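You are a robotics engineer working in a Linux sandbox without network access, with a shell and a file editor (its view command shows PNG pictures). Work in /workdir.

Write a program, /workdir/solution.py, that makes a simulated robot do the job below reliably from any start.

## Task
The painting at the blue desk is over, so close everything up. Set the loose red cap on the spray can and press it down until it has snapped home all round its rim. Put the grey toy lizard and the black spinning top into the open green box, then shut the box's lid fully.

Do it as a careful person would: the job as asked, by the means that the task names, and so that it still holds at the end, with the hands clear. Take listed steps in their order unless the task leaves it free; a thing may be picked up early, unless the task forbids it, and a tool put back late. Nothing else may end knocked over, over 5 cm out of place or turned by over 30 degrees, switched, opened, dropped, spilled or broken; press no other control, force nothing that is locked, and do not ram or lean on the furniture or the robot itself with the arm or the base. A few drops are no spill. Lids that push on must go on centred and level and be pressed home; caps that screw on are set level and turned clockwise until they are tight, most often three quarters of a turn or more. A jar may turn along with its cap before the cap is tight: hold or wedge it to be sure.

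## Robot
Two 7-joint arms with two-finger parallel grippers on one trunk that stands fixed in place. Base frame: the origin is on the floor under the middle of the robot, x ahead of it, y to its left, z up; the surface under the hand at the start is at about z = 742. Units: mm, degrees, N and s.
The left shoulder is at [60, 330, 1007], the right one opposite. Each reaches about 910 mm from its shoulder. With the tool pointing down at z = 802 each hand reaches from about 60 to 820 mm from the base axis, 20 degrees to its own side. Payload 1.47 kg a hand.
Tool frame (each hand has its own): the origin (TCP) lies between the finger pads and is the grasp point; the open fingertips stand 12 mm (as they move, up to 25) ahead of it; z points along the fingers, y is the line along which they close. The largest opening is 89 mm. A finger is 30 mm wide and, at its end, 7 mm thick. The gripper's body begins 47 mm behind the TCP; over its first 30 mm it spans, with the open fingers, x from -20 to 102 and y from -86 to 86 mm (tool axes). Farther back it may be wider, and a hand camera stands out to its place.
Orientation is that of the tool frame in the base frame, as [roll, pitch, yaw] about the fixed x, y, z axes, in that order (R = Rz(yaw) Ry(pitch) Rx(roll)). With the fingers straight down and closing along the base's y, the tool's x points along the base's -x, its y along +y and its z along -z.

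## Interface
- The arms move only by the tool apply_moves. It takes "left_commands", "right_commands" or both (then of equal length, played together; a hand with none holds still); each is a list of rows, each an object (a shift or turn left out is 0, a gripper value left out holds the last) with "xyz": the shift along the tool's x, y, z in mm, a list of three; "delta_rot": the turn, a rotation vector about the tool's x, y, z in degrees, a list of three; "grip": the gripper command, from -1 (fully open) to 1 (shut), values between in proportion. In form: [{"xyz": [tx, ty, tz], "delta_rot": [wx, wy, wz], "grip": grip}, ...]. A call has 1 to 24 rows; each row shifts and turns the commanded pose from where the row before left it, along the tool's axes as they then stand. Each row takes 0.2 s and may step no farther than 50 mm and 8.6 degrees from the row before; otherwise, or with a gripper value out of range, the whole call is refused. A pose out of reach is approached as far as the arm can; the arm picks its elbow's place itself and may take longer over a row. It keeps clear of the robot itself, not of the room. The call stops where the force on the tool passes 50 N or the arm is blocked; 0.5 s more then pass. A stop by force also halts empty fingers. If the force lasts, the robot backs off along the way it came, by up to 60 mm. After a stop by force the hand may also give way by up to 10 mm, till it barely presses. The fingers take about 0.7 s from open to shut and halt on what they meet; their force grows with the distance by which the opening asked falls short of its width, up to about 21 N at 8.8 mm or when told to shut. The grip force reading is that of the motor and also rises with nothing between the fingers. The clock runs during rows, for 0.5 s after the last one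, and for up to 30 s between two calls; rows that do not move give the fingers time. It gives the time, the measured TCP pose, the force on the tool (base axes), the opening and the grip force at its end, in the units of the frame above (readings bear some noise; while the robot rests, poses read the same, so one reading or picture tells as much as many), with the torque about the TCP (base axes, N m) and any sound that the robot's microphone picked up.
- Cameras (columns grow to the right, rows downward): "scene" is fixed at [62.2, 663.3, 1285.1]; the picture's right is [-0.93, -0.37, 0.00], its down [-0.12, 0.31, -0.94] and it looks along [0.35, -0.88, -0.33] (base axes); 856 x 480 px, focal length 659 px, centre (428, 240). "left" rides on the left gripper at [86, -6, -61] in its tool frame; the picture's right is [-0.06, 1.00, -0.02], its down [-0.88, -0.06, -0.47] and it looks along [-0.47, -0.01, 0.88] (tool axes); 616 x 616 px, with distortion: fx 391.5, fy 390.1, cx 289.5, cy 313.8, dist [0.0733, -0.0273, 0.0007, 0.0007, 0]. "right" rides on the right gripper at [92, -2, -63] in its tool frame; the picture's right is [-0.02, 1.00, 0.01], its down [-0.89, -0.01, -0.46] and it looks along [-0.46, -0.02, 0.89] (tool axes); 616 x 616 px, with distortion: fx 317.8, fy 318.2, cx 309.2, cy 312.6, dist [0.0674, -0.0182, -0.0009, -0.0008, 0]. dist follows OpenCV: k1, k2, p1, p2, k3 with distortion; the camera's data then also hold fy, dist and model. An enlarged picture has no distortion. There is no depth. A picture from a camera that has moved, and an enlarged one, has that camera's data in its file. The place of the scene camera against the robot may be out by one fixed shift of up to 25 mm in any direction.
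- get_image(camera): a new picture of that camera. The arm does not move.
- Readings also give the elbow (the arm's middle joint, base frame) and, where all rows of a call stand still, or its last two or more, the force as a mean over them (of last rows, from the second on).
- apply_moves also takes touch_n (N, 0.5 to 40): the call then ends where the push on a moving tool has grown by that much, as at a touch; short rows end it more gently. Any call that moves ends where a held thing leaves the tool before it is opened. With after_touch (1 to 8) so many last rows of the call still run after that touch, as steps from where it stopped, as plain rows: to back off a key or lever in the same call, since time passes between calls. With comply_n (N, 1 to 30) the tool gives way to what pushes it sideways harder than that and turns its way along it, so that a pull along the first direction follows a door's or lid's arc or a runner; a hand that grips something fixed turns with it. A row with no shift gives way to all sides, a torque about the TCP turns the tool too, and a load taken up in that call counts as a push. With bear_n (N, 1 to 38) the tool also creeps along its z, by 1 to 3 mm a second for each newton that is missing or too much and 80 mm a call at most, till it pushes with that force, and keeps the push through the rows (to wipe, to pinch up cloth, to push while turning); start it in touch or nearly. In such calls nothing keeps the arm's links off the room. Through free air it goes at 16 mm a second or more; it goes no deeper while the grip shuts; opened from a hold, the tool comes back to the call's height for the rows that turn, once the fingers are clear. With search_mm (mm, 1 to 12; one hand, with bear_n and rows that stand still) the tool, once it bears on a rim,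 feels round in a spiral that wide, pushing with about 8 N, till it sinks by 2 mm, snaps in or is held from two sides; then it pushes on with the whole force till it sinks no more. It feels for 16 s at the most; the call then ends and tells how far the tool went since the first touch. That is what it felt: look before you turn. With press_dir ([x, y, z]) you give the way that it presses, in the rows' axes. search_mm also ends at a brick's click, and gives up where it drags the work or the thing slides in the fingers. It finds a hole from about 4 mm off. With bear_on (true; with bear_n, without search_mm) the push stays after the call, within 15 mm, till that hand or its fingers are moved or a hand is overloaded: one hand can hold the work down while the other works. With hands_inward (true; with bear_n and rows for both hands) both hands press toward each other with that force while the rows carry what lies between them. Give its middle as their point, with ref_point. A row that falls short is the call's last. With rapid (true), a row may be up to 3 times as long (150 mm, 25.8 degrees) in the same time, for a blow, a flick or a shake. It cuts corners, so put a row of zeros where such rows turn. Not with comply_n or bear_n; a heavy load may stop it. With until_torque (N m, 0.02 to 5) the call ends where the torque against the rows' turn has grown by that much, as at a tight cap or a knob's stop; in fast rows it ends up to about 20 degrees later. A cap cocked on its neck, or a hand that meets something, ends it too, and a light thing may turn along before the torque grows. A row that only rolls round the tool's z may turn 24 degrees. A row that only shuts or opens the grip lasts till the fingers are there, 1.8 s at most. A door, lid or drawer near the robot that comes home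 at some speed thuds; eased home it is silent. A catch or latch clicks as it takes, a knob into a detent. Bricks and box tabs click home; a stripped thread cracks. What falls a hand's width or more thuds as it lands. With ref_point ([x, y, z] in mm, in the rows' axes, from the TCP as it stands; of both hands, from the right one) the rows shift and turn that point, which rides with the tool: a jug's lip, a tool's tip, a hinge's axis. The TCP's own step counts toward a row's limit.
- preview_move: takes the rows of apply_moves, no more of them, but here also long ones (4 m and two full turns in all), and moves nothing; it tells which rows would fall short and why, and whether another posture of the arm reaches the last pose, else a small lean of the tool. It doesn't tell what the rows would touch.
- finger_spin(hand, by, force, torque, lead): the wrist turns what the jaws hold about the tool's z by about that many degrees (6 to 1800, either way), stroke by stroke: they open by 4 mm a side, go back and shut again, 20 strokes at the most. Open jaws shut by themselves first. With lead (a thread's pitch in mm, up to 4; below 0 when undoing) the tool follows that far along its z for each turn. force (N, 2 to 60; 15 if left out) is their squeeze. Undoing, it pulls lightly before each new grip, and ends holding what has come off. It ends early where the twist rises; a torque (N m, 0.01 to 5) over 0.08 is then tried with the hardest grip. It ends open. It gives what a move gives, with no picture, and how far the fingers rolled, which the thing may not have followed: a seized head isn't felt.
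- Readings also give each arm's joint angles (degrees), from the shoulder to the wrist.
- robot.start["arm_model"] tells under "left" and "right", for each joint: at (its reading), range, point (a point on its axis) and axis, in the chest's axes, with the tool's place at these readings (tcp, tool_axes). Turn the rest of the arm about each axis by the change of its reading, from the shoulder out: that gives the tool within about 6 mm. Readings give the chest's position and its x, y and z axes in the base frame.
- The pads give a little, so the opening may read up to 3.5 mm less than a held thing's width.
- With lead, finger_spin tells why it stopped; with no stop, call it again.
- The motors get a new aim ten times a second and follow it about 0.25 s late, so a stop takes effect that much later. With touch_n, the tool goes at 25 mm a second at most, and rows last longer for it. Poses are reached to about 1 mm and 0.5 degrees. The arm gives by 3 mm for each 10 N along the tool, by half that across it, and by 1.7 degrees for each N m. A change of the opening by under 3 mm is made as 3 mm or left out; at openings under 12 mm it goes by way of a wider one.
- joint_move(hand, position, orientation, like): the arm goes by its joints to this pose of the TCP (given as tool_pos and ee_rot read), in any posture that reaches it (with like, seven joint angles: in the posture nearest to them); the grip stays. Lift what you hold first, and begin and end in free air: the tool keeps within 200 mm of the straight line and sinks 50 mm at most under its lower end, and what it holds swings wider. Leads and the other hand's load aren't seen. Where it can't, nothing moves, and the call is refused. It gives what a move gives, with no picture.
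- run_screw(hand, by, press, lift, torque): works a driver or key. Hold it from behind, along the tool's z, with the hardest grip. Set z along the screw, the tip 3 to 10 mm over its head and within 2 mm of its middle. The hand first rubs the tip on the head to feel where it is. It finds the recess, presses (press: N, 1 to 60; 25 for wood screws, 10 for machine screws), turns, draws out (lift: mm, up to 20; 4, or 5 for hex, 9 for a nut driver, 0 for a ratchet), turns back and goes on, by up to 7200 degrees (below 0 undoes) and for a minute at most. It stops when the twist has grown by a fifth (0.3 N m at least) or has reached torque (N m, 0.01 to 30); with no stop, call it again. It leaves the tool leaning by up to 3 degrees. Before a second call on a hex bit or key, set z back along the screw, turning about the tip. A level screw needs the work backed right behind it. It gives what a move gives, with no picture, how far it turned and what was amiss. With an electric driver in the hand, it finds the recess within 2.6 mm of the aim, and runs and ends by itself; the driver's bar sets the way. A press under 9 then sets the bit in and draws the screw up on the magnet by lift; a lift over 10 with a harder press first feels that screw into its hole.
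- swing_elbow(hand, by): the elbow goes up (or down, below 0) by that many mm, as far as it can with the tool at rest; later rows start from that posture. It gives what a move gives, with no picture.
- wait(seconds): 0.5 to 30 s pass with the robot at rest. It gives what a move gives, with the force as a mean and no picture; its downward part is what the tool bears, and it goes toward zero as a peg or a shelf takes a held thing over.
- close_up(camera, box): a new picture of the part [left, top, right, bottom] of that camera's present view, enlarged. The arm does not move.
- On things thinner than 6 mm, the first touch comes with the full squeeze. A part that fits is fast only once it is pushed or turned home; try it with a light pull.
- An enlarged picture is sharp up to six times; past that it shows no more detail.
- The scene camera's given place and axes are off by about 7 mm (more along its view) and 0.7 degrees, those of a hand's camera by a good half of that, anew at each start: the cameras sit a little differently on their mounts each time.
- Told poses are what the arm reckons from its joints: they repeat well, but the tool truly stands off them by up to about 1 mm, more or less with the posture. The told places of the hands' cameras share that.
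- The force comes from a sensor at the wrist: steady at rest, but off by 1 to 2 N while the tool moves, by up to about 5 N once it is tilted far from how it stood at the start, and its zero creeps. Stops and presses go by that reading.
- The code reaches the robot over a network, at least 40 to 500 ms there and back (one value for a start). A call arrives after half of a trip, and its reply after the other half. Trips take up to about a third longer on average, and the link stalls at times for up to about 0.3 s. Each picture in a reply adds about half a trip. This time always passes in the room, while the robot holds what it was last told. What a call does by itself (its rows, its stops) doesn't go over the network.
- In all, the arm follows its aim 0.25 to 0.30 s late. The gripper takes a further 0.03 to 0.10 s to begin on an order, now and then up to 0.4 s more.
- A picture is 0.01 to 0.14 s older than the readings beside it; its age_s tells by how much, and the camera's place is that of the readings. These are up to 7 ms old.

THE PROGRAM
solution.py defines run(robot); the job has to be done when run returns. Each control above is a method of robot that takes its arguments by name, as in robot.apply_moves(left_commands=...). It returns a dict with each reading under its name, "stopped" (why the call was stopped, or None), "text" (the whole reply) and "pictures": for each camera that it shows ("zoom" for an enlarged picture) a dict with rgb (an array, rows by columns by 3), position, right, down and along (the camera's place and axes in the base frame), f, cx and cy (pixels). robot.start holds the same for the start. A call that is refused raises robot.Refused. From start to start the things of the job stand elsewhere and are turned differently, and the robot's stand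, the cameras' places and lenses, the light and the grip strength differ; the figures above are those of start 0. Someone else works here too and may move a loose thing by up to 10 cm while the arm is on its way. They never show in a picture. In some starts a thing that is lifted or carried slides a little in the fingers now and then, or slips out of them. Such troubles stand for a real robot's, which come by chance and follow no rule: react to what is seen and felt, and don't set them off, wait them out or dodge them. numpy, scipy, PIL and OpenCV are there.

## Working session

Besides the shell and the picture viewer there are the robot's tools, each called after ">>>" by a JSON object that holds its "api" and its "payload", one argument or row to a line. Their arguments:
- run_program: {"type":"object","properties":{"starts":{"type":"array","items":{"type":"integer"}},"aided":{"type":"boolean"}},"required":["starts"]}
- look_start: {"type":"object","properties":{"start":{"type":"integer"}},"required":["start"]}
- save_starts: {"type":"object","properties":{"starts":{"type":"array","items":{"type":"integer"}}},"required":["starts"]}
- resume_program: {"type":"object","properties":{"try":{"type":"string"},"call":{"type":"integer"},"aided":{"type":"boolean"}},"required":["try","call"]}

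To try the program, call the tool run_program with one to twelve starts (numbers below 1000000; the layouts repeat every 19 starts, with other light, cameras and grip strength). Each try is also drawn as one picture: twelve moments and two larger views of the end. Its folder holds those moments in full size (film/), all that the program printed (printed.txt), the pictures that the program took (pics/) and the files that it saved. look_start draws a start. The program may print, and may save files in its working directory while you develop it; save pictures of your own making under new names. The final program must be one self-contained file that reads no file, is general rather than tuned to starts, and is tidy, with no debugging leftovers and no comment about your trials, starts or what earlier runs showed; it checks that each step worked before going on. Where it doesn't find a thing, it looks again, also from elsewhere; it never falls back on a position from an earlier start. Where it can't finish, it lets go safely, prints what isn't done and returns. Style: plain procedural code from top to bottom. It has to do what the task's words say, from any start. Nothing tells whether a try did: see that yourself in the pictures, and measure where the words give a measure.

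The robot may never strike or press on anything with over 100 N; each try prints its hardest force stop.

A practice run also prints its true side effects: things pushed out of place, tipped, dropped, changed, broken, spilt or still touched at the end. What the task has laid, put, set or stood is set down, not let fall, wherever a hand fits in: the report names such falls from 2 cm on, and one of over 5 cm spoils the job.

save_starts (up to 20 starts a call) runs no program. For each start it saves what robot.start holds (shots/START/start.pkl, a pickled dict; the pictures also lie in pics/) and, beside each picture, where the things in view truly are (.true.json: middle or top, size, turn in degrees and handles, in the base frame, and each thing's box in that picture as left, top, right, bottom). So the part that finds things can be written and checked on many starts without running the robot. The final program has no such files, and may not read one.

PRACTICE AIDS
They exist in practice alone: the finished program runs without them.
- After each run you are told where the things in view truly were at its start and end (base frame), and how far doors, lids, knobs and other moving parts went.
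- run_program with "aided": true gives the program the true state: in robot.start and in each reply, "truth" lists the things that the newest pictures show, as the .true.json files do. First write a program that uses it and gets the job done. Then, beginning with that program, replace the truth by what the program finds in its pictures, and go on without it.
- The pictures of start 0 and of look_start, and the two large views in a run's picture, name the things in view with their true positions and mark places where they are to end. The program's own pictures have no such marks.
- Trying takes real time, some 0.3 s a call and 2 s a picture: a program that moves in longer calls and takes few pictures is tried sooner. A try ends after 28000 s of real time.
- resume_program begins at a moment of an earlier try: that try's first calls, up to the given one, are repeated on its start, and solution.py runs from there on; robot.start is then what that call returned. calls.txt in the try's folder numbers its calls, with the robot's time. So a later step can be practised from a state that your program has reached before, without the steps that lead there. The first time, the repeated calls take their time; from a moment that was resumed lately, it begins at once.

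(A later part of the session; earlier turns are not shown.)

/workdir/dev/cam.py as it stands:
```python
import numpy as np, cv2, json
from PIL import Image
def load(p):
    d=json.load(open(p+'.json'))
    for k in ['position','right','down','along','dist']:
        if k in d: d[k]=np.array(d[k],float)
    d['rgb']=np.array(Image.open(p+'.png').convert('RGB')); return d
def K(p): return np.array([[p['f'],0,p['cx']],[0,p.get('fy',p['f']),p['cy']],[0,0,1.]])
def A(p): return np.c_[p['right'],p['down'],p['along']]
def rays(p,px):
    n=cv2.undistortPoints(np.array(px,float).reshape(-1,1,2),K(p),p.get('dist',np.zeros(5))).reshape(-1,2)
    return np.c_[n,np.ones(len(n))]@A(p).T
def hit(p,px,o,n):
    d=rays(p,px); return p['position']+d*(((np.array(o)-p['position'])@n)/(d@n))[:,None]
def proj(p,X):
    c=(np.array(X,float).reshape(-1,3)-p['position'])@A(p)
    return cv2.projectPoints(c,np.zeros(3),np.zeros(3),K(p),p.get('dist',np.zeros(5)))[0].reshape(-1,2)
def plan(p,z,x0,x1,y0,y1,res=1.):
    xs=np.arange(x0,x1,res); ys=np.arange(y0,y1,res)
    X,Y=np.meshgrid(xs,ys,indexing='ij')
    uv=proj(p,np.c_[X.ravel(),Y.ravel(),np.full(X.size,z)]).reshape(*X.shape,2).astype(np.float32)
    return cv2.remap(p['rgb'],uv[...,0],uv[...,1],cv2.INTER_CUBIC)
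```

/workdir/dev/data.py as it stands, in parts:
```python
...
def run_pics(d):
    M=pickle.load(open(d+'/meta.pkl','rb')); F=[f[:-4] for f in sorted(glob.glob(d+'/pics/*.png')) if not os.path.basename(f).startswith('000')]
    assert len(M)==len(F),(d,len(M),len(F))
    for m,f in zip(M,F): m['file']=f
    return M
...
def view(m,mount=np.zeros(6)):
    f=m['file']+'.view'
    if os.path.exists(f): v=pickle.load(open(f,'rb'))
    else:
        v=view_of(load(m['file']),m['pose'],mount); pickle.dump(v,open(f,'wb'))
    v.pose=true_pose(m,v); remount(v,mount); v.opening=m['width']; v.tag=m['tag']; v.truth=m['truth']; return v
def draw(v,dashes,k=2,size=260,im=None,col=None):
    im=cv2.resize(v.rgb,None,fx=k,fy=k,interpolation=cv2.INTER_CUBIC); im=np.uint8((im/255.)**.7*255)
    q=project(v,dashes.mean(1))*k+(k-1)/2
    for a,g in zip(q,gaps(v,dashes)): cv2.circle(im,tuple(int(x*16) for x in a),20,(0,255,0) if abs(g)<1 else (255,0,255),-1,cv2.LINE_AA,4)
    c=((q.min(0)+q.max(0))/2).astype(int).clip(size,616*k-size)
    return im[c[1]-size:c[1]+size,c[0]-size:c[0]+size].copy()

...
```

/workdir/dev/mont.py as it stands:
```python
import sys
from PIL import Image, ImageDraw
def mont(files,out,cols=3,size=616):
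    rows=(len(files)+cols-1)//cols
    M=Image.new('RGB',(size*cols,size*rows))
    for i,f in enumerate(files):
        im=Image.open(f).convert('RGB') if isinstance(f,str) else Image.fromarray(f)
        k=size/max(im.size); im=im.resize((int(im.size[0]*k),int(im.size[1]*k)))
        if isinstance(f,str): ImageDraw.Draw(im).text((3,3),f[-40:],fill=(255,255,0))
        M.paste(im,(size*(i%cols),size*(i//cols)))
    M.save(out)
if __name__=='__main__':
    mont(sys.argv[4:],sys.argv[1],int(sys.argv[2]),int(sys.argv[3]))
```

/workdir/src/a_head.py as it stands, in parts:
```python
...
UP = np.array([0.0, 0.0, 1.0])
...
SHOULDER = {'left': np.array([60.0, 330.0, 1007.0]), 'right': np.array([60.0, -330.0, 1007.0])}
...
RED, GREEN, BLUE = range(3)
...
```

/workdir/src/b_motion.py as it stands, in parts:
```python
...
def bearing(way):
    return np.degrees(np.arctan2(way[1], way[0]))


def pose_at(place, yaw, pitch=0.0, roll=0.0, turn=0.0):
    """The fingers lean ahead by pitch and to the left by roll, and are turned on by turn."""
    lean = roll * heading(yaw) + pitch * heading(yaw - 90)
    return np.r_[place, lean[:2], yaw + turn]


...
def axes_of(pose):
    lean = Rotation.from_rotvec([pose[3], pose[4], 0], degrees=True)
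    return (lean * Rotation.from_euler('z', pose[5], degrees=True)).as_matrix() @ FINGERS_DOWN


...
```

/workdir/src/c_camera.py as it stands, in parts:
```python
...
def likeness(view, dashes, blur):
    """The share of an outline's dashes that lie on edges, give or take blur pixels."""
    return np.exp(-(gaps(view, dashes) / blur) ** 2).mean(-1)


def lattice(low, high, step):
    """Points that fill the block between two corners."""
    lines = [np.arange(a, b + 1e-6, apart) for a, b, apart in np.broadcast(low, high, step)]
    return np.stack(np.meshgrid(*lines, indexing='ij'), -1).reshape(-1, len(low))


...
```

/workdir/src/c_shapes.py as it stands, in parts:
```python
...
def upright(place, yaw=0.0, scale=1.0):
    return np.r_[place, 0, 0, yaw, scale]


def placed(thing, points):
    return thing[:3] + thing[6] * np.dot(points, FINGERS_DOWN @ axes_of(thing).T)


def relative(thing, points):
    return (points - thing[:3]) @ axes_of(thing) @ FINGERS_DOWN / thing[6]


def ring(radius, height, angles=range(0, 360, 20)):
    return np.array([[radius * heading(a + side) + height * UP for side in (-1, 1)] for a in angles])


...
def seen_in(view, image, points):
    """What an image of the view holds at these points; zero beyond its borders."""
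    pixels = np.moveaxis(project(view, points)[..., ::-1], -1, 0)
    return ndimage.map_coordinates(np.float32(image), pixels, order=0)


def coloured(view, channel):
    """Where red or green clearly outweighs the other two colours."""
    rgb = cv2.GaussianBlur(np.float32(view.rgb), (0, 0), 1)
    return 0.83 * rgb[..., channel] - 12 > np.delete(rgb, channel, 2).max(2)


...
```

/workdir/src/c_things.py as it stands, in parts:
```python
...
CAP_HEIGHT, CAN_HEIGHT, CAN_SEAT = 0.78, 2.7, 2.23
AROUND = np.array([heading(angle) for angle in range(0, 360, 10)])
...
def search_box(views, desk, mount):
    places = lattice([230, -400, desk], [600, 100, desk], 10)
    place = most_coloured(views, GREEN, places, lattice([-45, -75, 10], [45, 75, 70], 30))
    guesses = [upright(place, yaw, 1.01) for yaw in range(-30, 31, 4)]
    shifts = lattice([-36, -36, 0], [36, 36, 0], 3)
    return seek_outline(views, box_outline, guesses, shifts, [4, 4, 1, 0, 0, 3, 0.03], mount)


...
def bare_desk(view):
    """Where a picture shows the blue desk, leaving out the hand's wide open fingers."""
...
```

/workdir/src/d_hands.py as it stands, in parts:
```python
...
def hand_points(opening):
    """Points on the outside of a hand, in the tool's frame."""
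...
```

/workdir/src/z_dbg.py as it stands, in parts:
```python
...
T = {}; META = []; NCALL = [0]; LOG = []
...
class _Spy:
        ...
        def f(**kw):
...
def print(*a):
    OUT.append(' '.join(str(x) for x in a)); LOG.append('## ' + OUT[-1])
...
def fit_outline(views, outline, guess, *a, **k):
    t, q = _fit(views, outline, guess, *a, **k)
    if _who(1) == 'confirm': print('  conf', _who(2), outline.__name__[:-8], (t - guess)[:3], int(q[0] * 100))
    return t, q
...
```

```bash
cd /workdir/dev; cat > sm.py <<'E'
import sys,glob,re
for d in sorted(glob.glob('/workdir/runs/'+sys.argv[1]+'*')):
    o=[]
    for l in open(d+'/out.txt').read().split('\n'):
        w=l.split()
        if not w: continue
        n=[float(x) for x in re.findall(r'-?\d+\.?\d*',l)]
        if w[0]=='conf': o.append(w[2][:3]+w[-1]+('!' if max(map(abs,n[:3]))>2.2 else ''))
        elif w[0]=='found': o.append('F'+w[1][:3]+str(int(sorted(n[7:])[-2]))+('' if abs(n[3])+abs(n[4])<8 else '(t%d)'%(n[3]**2+n[4]**2)**.5))
        elif w[0]=='grasp': o.append('G(%d,%d y%d l%d w%d)'%(n[0],n[1],n[5],round((n[3]**2+n[4]**2)**.5),n[6]))
        elif w[0]=='feel':
            if w[1]!='press_cap_home' or not o[-1].startswith(('h','p')): o.append({'press_cap_home':'h'}.get(w[1],'f')+w[2])
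        elif w[0]=='press':
            if abs(n[1])>.8 or len(w)>3: o.append('p'+''.join(w[2:]))
        elif w[0]=='covered': o.append('c%d'%n[0])
        elif w[0]=='held': o.append('held(%s)'%' '.join('%g'%x for x in n))
        else: o.append('<<'+(l[:8] if l.startswith(('Done','Not done')) else ('DROP' if 'forced' in l else 'SLIP') if 'left the tool' in l else l.split(': ',1)[-1][:90])+'>>\n  ')
    L=(d.split('/')[-1]+' '+' '.join(o).strip()).split('\n'); last=None; k=0
    for l in L:
        e=l.split('<<')[-1]; k=k+1 if e==last else 0; last=e
        if k<2: print(l)
E
cat > drops.py <<'E'
import sys,glob,re
for d in sorted(glob.glob('/workdir/runs/'+sys.argv[1]+'*')):
    L=open(d+'/log.txt').read().split('\n')
    for i,l in enumerate(L):
        if l.startswith('##') and ('left the tool' in l or 'lost its hold' in l):
            pos=re.search(r'\[(.*?)\]',L[i-1]); st={}
            for m in L[i-1:i+22]:
                for n,v in re.findall(r'\| ([a-z ]+): ([^|]*)',m): st[n]=v.strip()
            print(d.split('/')[-1],'F' if 'forced' in l else 'S',pos and pos.group(1),st)
E
python sm.py 019; python drops.py 019
```

```text
019_start19 Fcap100 Fcan86 G(452,136 y-15 l20 w63) cap100 cap100 cap98 <<DROP>>
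   Fcap100 Fcan79 G(402,110 y-15 l10 w63) cap100 cap100 cap98 can47 held(0.2 -0.7 -0.2 -0 0.5 96) f10.4 p-1.2snap cap93 h9.6 cap95 Fbox91 box82 c0 Fliz88 G(670,-406 y108 l0 w40) liz86 liz22 <<the lizard is not where it should be>>
   Fbox88 box82 c0 Fliz78 G(685,-433 y110 l0 w40) liz88 liz79 f4.5 liz68 <<DROP>>
   Fbox87 box80 c0 Fliz90 G(491,-330 y186 l0 w40) liz82 liz60 f4.1 liz63 <<SLIP>>
   Fbox87 box78 c0 Fliz90 G(482,-328 y168 l0 w40) liz78 liz62 f4.7 liz57 box77 <<SLIP>>
   Fbox90 box81 c6 Fbox90 box80 c5 Ftop84 G(667,-259 y75 l10 w50) top84! top83 top65 <<DROP>>
   Fbox88 box82 c6 Ftop95(t70) G(360,-321 y86 l10 w50) top96 top97 top93 <<SLIP>>
   Fbox87 box77 c5 Ftop75(t176) G(359,-281 y75 l10 w22) top67 top79 top82 <<SLIP>>
   Fbox85 box80 c6 Ftop79(t177) G(431,-288 y75 l10 w22) top81 top79 top73 box84 f21.4 box80 c24 Fbox88 f18.7 p-4.4click box83 <<Done: th>>
019_start20 Fcap100 Fcan82 G(462,42 y-15 l10 w60) cap100 cap100 cap100 <<DROP>>
   Fcap100 Fcan84 G(419,83 y45 l10 w59) cap100 cap92 cap63 can50 held(1.3 1.4 -0.8 2 -2.8 70) f41.4 <<the cap does not go down over the can>>
   Fcap100 Fcan85 G(419,83 y120 l0 w59) cap97 cap93 cap66 can43 held(-0.9 0.2 -0.5 3.5 2 77) f42.2 <<the cap does not go down over the can>>
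   <<Not done>>
019_start21 Fcap100 Fcan83 G(377,169 y105 l10 w64) cap91 cap96 cap89 <<DROP>>
   Fcap59 cap25 <<the cap is not where it should be>>
   Fcap55 cap22 <<the cap is not where it should be>>
   <<Not done>>
019_start22 Fcap100 Fcan83 G(415,155 y30 l0 w64) cap100 cap100 cap98 <<DROP>>
   Fcap97 Fcan91 G(324,260 y90 l20 w63) cap84 cap94 cap56 can38 held(0.5 -0.7 -2.2 -2.4 0.5 64) f42.8 <<the cap does not go down over the can>>
   Fcap97 Fcan84 G(324,260 y150 l20 w63) cap95 cap87 cap60 can44 held(0.4 0.2 -2.3 -1.1 -2.1 70) f42.7 <<the cap does not go down over the can>>
   Fcap95 Fcan84 G(324,260 y120 l20 w63) cap95 cap94 cap64! <<SLIP>>
   Fcap100 Fcan91 G(372,131 y60 l0 w63) cap100 cap87 cap71 can35 held(1.6 0.4 -1.2 3.2 -2 79) f44.1 <<the cap does not go down over the can>>
   Fcap100 Fcan82 G(373,130 y60 l0 w63) cap100 cap91 cap70 can36 held(0.9 -0.1 -2.3 -2 -1.2 73) f43.1 <<the cap does not go down over the can>>
   Fcap100 Fcan92 G(372,130 y45 l0 w63) cap100 f7.0 <<the way down to the cap is blocked>>
   Fcap100 Fcan83 G(373,130 y150 l0 w63) cap90! cap91 cap71 can39 held(0.1 -0.5 4.4 -0.8 -3.1 80) f43.8 <<the cap does not go down over the can>>
   Fcap100 Fcan87 G(374,132 y150 l0 w62) cap97! cap89 cap75 can33 held(0.2 -0.8 3 -0.8 -3.1 79) f43.1 <<the cap does not go down over the can>>
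   <<Not done>>
019_start19 F 457.5, 63.9, 967.3 {'lid': '402 111 766 t0 y-76'}
019_start19 F 415.2, -320.0, 799.8 {'grey': '478 -333 747 t0 y-174'}
019_start19 S 475.0, -329.1, 840.3 {'grey': '469 -327 747 t0 y169'}
019_start19 S 361.7, -121.6, 880.8 {}
019_start19 F 361.9, -244.3, 915.0 {'spinning top': '361 -304 760 t71 y-153'}
019_start19 S 360.1, -322.0, 908.2 {'spinning top': '359 -283 764 t180 y110'}
019_start19 S 358.9, -295.1, 913.8 {'spinning top': '432 -289 764 t180 y131'}
019_start20 F 371.3, -52.2, 959.7 {'lid': '420 84 766 t180 y42', 'nozzle tray': '707 -405 756 t0 y-90'}
019_start21 F 298.9, 221.8, 982.5 {'lid': '315 206 921 t36 y-69', 'nozzle tray': '649 -303 765 t0 y-101'}
019_start22 F 411.3, 138.3, 970.5 {'lid': '324 261 766 t180 y129'}
019_start22 S 367.5, 112.1, 969.8 {'lid': '372 133 766 t180 y134'}
```

```bash
cd /workdir/dev; export OMP_NUM_THREADS=1; cat > capsets.py <<'E'
from data import *
def capsets(pat,most=3):
    for d in sorted(glob.glob('../runs/'+pat)):
        M=run_pics(d); seen=[]
        for i,m in enumerate(M):
            if m['tag']=='cap_the_can' and (i==0 or M[i-1]['tag']!='cap_the_can') and i+5<len(M):
                t=M[i+5]['truth']['lid']; key=(round(t['centre'][0]/8),round(t['centre'][1]/8),t['tilt'])
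                if seen.count(key)>=(most if t['tilt']>5 else 1): continue
                seen.append(key); mount=M[min(i+6,len(M)-1)]['mount']
                yield d[8:],[view(x,mount) for x in M[i:i+6]],t,M[i],mount
E
cat > t_hollow.py <<'E'
from capsets import *
ims=[]
for d,V,t,m,mount in capsets('01[6-9]*',2):
    if 5<t['tilt']<170: continue
    D=t['size'][0]; c=np.array(t['centre'])
    up,q1=fit_outline(V,cap_outline,upright(c-.39*D*UP,0,D),[3,3,4,0,0,0,3])
    dn,q2=fit_outline(V,cap_outline,np.r_[placed(up,.78*UP),180,0,0,up[6]],[3,3,4,0,0,0,3])
    rim=[];br=[]
    for v in V:
        e=relative(dn,v.place); rim.append(max(likeness(v,placed(dn,ring(r,0,bearing(e)+np.linspace(-60,60,12))),1.5) for r in(.48,)))
        R=cv2.GaussianBlur(np.float32(v.rgb[...,0]),(0,0),1); f=seen_in(v,R,placed(up,np.r_[.35*AROUND,.2*AROUND]+.78*UP)); br.append(f.std()/(f.mean()+1))
    print(d,t['tilt'],int(q1.mean()*100),int(q2.mean()*100),np.int32(np.array(rim)*100),np.int32(np.array(br)*100))
    if t['tilt']>5 or len(ims)<2: ims.append(cv2.resize(draw(V[1],placed(dn,ring(.48,0)),2,110),(220,220)))
cv2.imwrite('../v/a.png',np.hstack(ims[:7])[...,::-1])
E
python t_hollow.py
```

```text
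016_start14 0 100 100 [75 69 69 71 44 27] [2 0 1 1 2 0]
016_start7 0 96 97 [20 89 40 45 44 54] [0 3 1 2 5 0]
017_start12 0 96 95 [42 63 49 25  8 23] [2 2 2 2 2 2]
017_start13 0 98 98 [21 76 21 19 17 39] [2 3 2 2 5 6]
017_start15 0 95 96 [57 87 33 17  9  0] [0 2 0 0 1 0]
017_start15 180 97 96 [63 76 73 69 78 94] [16 20 21 29 30 28]
017_start15 180 93 95 [68 72 72 75 88 67] [15 21 20 27 30 29]
017_start7 0 97 97 [19 80 35 50 24 52] [0 3 1 2 5 1]
017_start8 0 97 97 [56 90 67 16 20 63] [1 2 2 2 6 3]
017_start9 0 99 98 [22 91 27 30 15 35] [2 3 2 2 3 7]
018_start15 0 95 96 [57 86 36 15  3  0] [0 3 0 0 1 0]
018_start17 0 92 93 [37 75 25 17 18 26] [3 4 2 2 4 6]
018_start18 0 97 97 [10 75 43 56 72 74] [3 2 3 3 8 0]
018_start9 0 98 98 [13 86 27 20 18 36] [2 3 2 3 3 7]
019_start19 0 98 98 [45 27 46 51 20 59] [2 2 2 3 3 8]
019_start19 0 99 99 [35 74 45 33 45 83] [3 2 3 3 8 9]
019_start20 0 100 100 [51 21 47 49 64 82] [3 1 2 2 2 2]
019_start20 180 97 98 [93 95 82 62 73 62] [12 15 18 25 32 34]
019_start20 180 96 96 [92 83 92 71 74 81] [ 9 19 16 24 35 37]
019_start20 180 98 99 [88 94 79 60 64 70] [12 15 17 26 32 34]
019_start20 180 96 97 [93 83 91 63 62 77] [ 9 18 17 24 36 36]
019_start21 0 98 98 [36 60 41 13  2 30] [1 4 1 2 5 4]
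019_start22 0 97 97 [28 88 47 36 59 33] [2 3 2 2 3 5]
019_start22 180 95 97 [54 77 56 61 65 73] [25 45 24 24 22 29]
019_start22 180 96 96 [57 87 53 55 57 67] [30 64 29 24 24 23]
019_start22 180 94 93 [93 72 72 67 34 60] [19 24 26 26 30 43]
019_start22 180 90 88 [75 62 84 65 39 79] [21 31 24 28 30 42]
019_start22 180 88 85 [51 52 63 68 40 80] [20 32 25 29 30 41]
019_start22 180 95 94 [92 80 78 75 32 66] [19 32 27 26 28 38]
019_start22 180 91 88 [38 34 58 58 48 79] [21 33 27 34 35 49]
```

View /workdir/v/a.png

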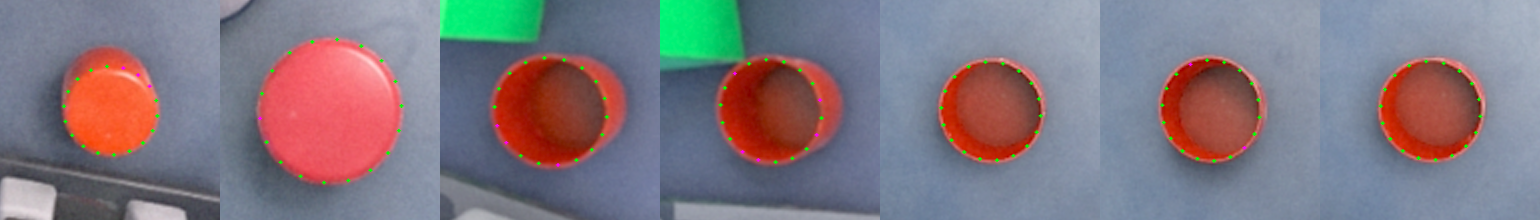

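```bash
cd /workdir/dev; export OMP_NUM_THREADS=1; ls; sed -n 1,40p t_plan.py | cut -c1-220; python - <<'E'
import pickle
S=pickle.load(open('/workdir/shots/0/start.pkl','rb'))
m=S['arm_model']['left']
print(m.keys() if isinstance(m,dict) else type(m))
print(str(m)[:1300])
E
```

```text
base.py
cam.py
capsets.py
conf.py
cover.py
data.py
drops.py
ed.py
inhand.py
kin.py
lay.py
lg.py
mont.py
mounts.pkl
mounts_joint.pkl
mounts_sift.pkl
old_things.py
opt_box.py
opt_box2.py
opt_box3.py
opt_box4.py
show.py
sift_camera.py
simarm.py
sm.py
src_before_flow
t1.py
t2.py
t_box0.py
t_box1.py
t_cal.py
t_cal2.py
t_cal3.py
t_cap0.py
t_edge.py
t_find.py
t_fing.py
t_fing2.py
t_free.py
t_hollow.py
t_in.py
t_joint.py
t_lbox.py
t_liz.py
t_liz2.py
t_mount.py
t_near.py
t_near2.py
t_null.py
t_plan.py
t_prof.py
t_ref.py
t_rel.py
t_top0.py
t_toys.py
from data import *
MO=pickle.load(open('mounts.pkl','rb')); MJ={**MO,**pickle.load(open('mounts_joint.pkl','rb'))}; ims=[]
for d in sorted(glob.glob('/workdir/runs/015_*')):
    M=run_pics(d); mo=MO[d,'left'].copy(); V=[view(m,mo) for m in M if m['hand']=='left'][:6]; T=V[-1].truth
    desk=T['spray can']['foot_top_z'][0]; D=T['spray can']['size'][2]/2.7
    cap,q=search_cap(V,lattice([200,-200,742],[620,400,742+145],[8,8,145]),mo)
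    job=SimpleNamespace(can=upright(np.r_[T['spray can']['centre'][:2],desk],0,D),box=None,failed=[])
    place = cap[:3] + (CAP_HEIGHT * D - 30 + tip_reach(D)) * UP
    grasps = [(pose_at(place, yaw, pitch), D, abs(yaw - 10) / 15 + abs(pitch - 10) / 5) for yaw in range(-15, 166, 15) for pitch in (0, 10, 20)]
    t=time.time(); g,w=clearest(job,grasps,V)
    print(d[-7:],cap[[0,1,2,6]]-np.r_[T['lid']['centre'][:2],desk,D],g[5],np.hypot(*g[3:5]).round(),open(d+'/out.txt').readline().strip(),round(time.time()-t,1),end=' ')
    for v in V[0:4:3]: p=v.rgb.copy(); p[bare_desk(v)>0]//=np.uint8([1,1,255]); ims.append(p)
    for m in M:
        if m['tag'] in('inside','lid_shut') and abs(m['pose'][4])>10:
            v=view(m,MJ[d,'right']); T=v.truth; b=T['green parts box inside']; box=upright(np.r_[b['top'][:2],desk],b['yaw']+90,T['green parts box']['size'][0]/158)
            print(m['tag'][0],floor_covered(v,box),seen_in(v, coloured(v, GREEN), placed(box, lattice([-30, -50, 100], [20, 50, 100], 5))).mean().round(2),end=' ')
    print()
mont(ims,'/workdir/v/a.png',6,250)
dict_keys(['at', 'range', 'point', 'axis', 'slides', 'tcp', 'tool_axes'])
{'at': [40.75, -13.22, -2.64, 108.9, -0.58, 84.35, -141.72], 'range': [[-175.0, 175.0], [-116.0, 118.0], [-175.0, 175.0], [-3.0, 181.0], [-175.0, 175.0], [-95.0, 178.0], [-175.0, 175.0]], 'point': [[60.0, 330.0, 0.0], [60.0, 330.0, 0.0], [9.2, 373.8, 285.2], [49.5, 342.3, 297.2], [323.7, 127.2, 340.4], [323.7, 127.2, 340.4], [383.3, 80.1, 243.3]], 'axis': [[0.0, 0.0, -1.0], [0.6528, 0.7575, 0.0], [0.1733, -0.1493, -0.9735], [0.6182, 0.786, -0.0105], [-0.7815, 0.616, 0.0992], [0.619, 0.7854, -0.0005], [0.0008, 0.0, 1.0]], 'slides': [False, False, False, False, False, False, False], 'tcp': [383.2, 80.1, 93.5], 'tool_axes': [[-1.0, -0.0007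, 0.0008], [-0.0007, 1.0, 0.0], [-0.0008, 0.0, -1.0]]}
```

```bash
cd /workdir/dev; export OMP_NUM_THREADS=1; cat > t_room.py <<'E'
from capsets import *
def dense(opening):
    P=hand_points(opening); return np.r_[P,[(0,0,-110),(45,0,-195),(-45,0,-195),(50,0,-250),(-50,0,-250)]]
done=set(); ims=[]
for d,V,t,m,mount in capsets('01[6-9]*',1):
    key=(int(d.split('start')[1])%19,t['tilt'])
    if key in done or 5<t['tilt']<170: continue
    done.add(key); D=t['size'][0]; c=np.array(t['centre']); desk=c[2]-.39*D; T=V[-1].truth
    can=upright(np.r_[T['spray can']['centre'][:2],desk],0,D); box,_=search_box(V,desk,None)
    t0=time.time(); lo=np.array([50,-300,desk]); G=lattice(lo,lo+[700,800,280],8); sh=(88,101,36)
    hid=np.all([seen_in(v,bare_desk(v)|ndimage.binary_dilation(coloured(v,RED),iterations=8),G)==0 for v in V],0)&(G[:,0]>270)&(G[:,2]<desk+200)
    x,y,z=relative(can,G).T; hid|=(np.hypot(x,y)<.55)&(z<CAN_HEIGHT)
    x,y,z=relative(box,G).T; hid|=(np.abs(x) < 60) & (np.abs(y) < 82) & (z < np.where(x < 15, 110, 250))
    hid=hid.reshape(sh); room=ndimage.distance_transform_edt(~hid)*8-4
    S=lattice([290,-100,desk+38],[520,300,desk+38],10); best=[]
    for yaw in range(-60,300,15):
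        P=np.concatenate([dense(D+10)@axes_of(pose_at([0,0,0],yaw,p)).T for p in(30,-45)])
        r=ndimage.map_coordinates(room,((S[:,None]+P-lo)/8).T,order=1,mode='nearest').min(0)
        w=np.min([np.linalg.norm(S-247*axes_of(pose_at([0,0,0],yaw,p))[:,2]-SHOULDER['left'],axis=1) for p in(30,-45)],0)
        r=np.where(w>280,r,-9); k=r.argmax(); best.append((int(r[k]),yaw,int(S[k,0]),int(S[k,1])))
    print(d,t['tilt'],np.int32(c[:2]),np.int32(can[:2]),sorted(best)[::-1][:3],max(b for b in best if -15<=b[1]<=195),round(time.time()-t0,1))
    ims.append(np.uint8(hid.sum(2)[::-1,::-1]*7))
ims+=[ims[0]*0]*(-len(ims)%6)
cv2.imwrite('../v/a.png',cv2.resize(np.vstack([np.hstack(ims[i:i+6]) for i in range(0,len(ims),6)]),None,fx=2.2,fy=2.2,interpolation=0))
E
python t_room.py
```

```text
016_start14 0 [517 198] [374 219] [(-3, 285, 400, 290), (-4, 270, 290, -100), (-4, 255, 300, 20)] (-4, 195, 290, 80) 0.5
016_start7 0 [402 131] [330  59] [(-2, 240, 290, 180), (-2, 225, 300, 190), (-3, 285, 390, 170)] (-3, 75, 290, 220) 0.5
017_start12 0 [474 212] [423  91] [(-3, 285, 410, 240), (-4, 270, 290, -100), (-4, 255, 290, 40)] (-4, 195, 290, -50) 0.5
017_start13 0 [422 153] [316  50] [(1, 210, 350, 180), (1, 105, 410, 140), (0, 285, 380, 200)] (1, 105, 410, 140) 0.4
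017_start15 0 [372 201] [300  23] [(7, 285, 380, 190), (3, 210, 340, 150), (2, 270, 370, 200)] (2, 105, 400, 140) 0.5
017_start15 180 [435   4] [300  23] [(15, 210, 330, 160), (10, 225, 290, 160), (4, 105, 390, 150)] (4, 105, 390, 150) 0.5
017_start8 0 [389 127] [303 176] [(5, 195, 330, 60), (3, 210, 300, 40), (2, 30, 300, 30)] (5, 195, 330, 60) 0.5
017_start9 0 [420 137] [339  30] [(13, 210, 290, 150), (8, 225, 300, 170), (0, 240, 320, 150)] (-3, 195, 360, 120) 0.5
018_start17 0 [403 185] [262 127] [(-3, 285, 380, 200), (-3, 255, 370, 220), (-3, 225, 360, 80)] (-4, 195, 290, -100) 0.5
018_start18 0 [406  86] [315 164] [(9, 180, 290, 30), (8, 210, 290, 20), (8, 195, 300, 30)] (9, 180, 290, 30) 0.5
019_start19 0 [453 137] [459  45] [(4, 90, 340, 110), (2, 270, 350, 190), (2, 210, 390, 150)] (4, 90, 340, 110) 0.5
019_start20 0 [463  42] [358 -69] [(8, 105, 420, 80), (6, 90, 420, 80), (3, 270, 420, 150)] (8, 105, 420, 80) 0.5
019_start20 180 [420  84] [358 -69] [(2, 105, 420, 120), (-3, 285, 410, 140), (-3, 270, 410, 150)] (2, 105, 420, 120) 0.5
019_start21 0 [375 170] [298 222] [(25, 210, 290, 70), (24, 195, 330, 80), (17, 225, 310, 80)] (24, 195, 330, 80) 0.5
019_start22 0 [416 156] [386  51] [(18, 225, 300, 160), (13, 210, 290, 150), (10, 240, 290, 150)] (1, 45, 290, 120) 0.5
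019_start22 180 [324 261] [386  51] [(22, 225, 290, 150), (13, 210, 290, 150), (9, 240, 290, 140)] (1, 75, 290, 140) 0.5
```

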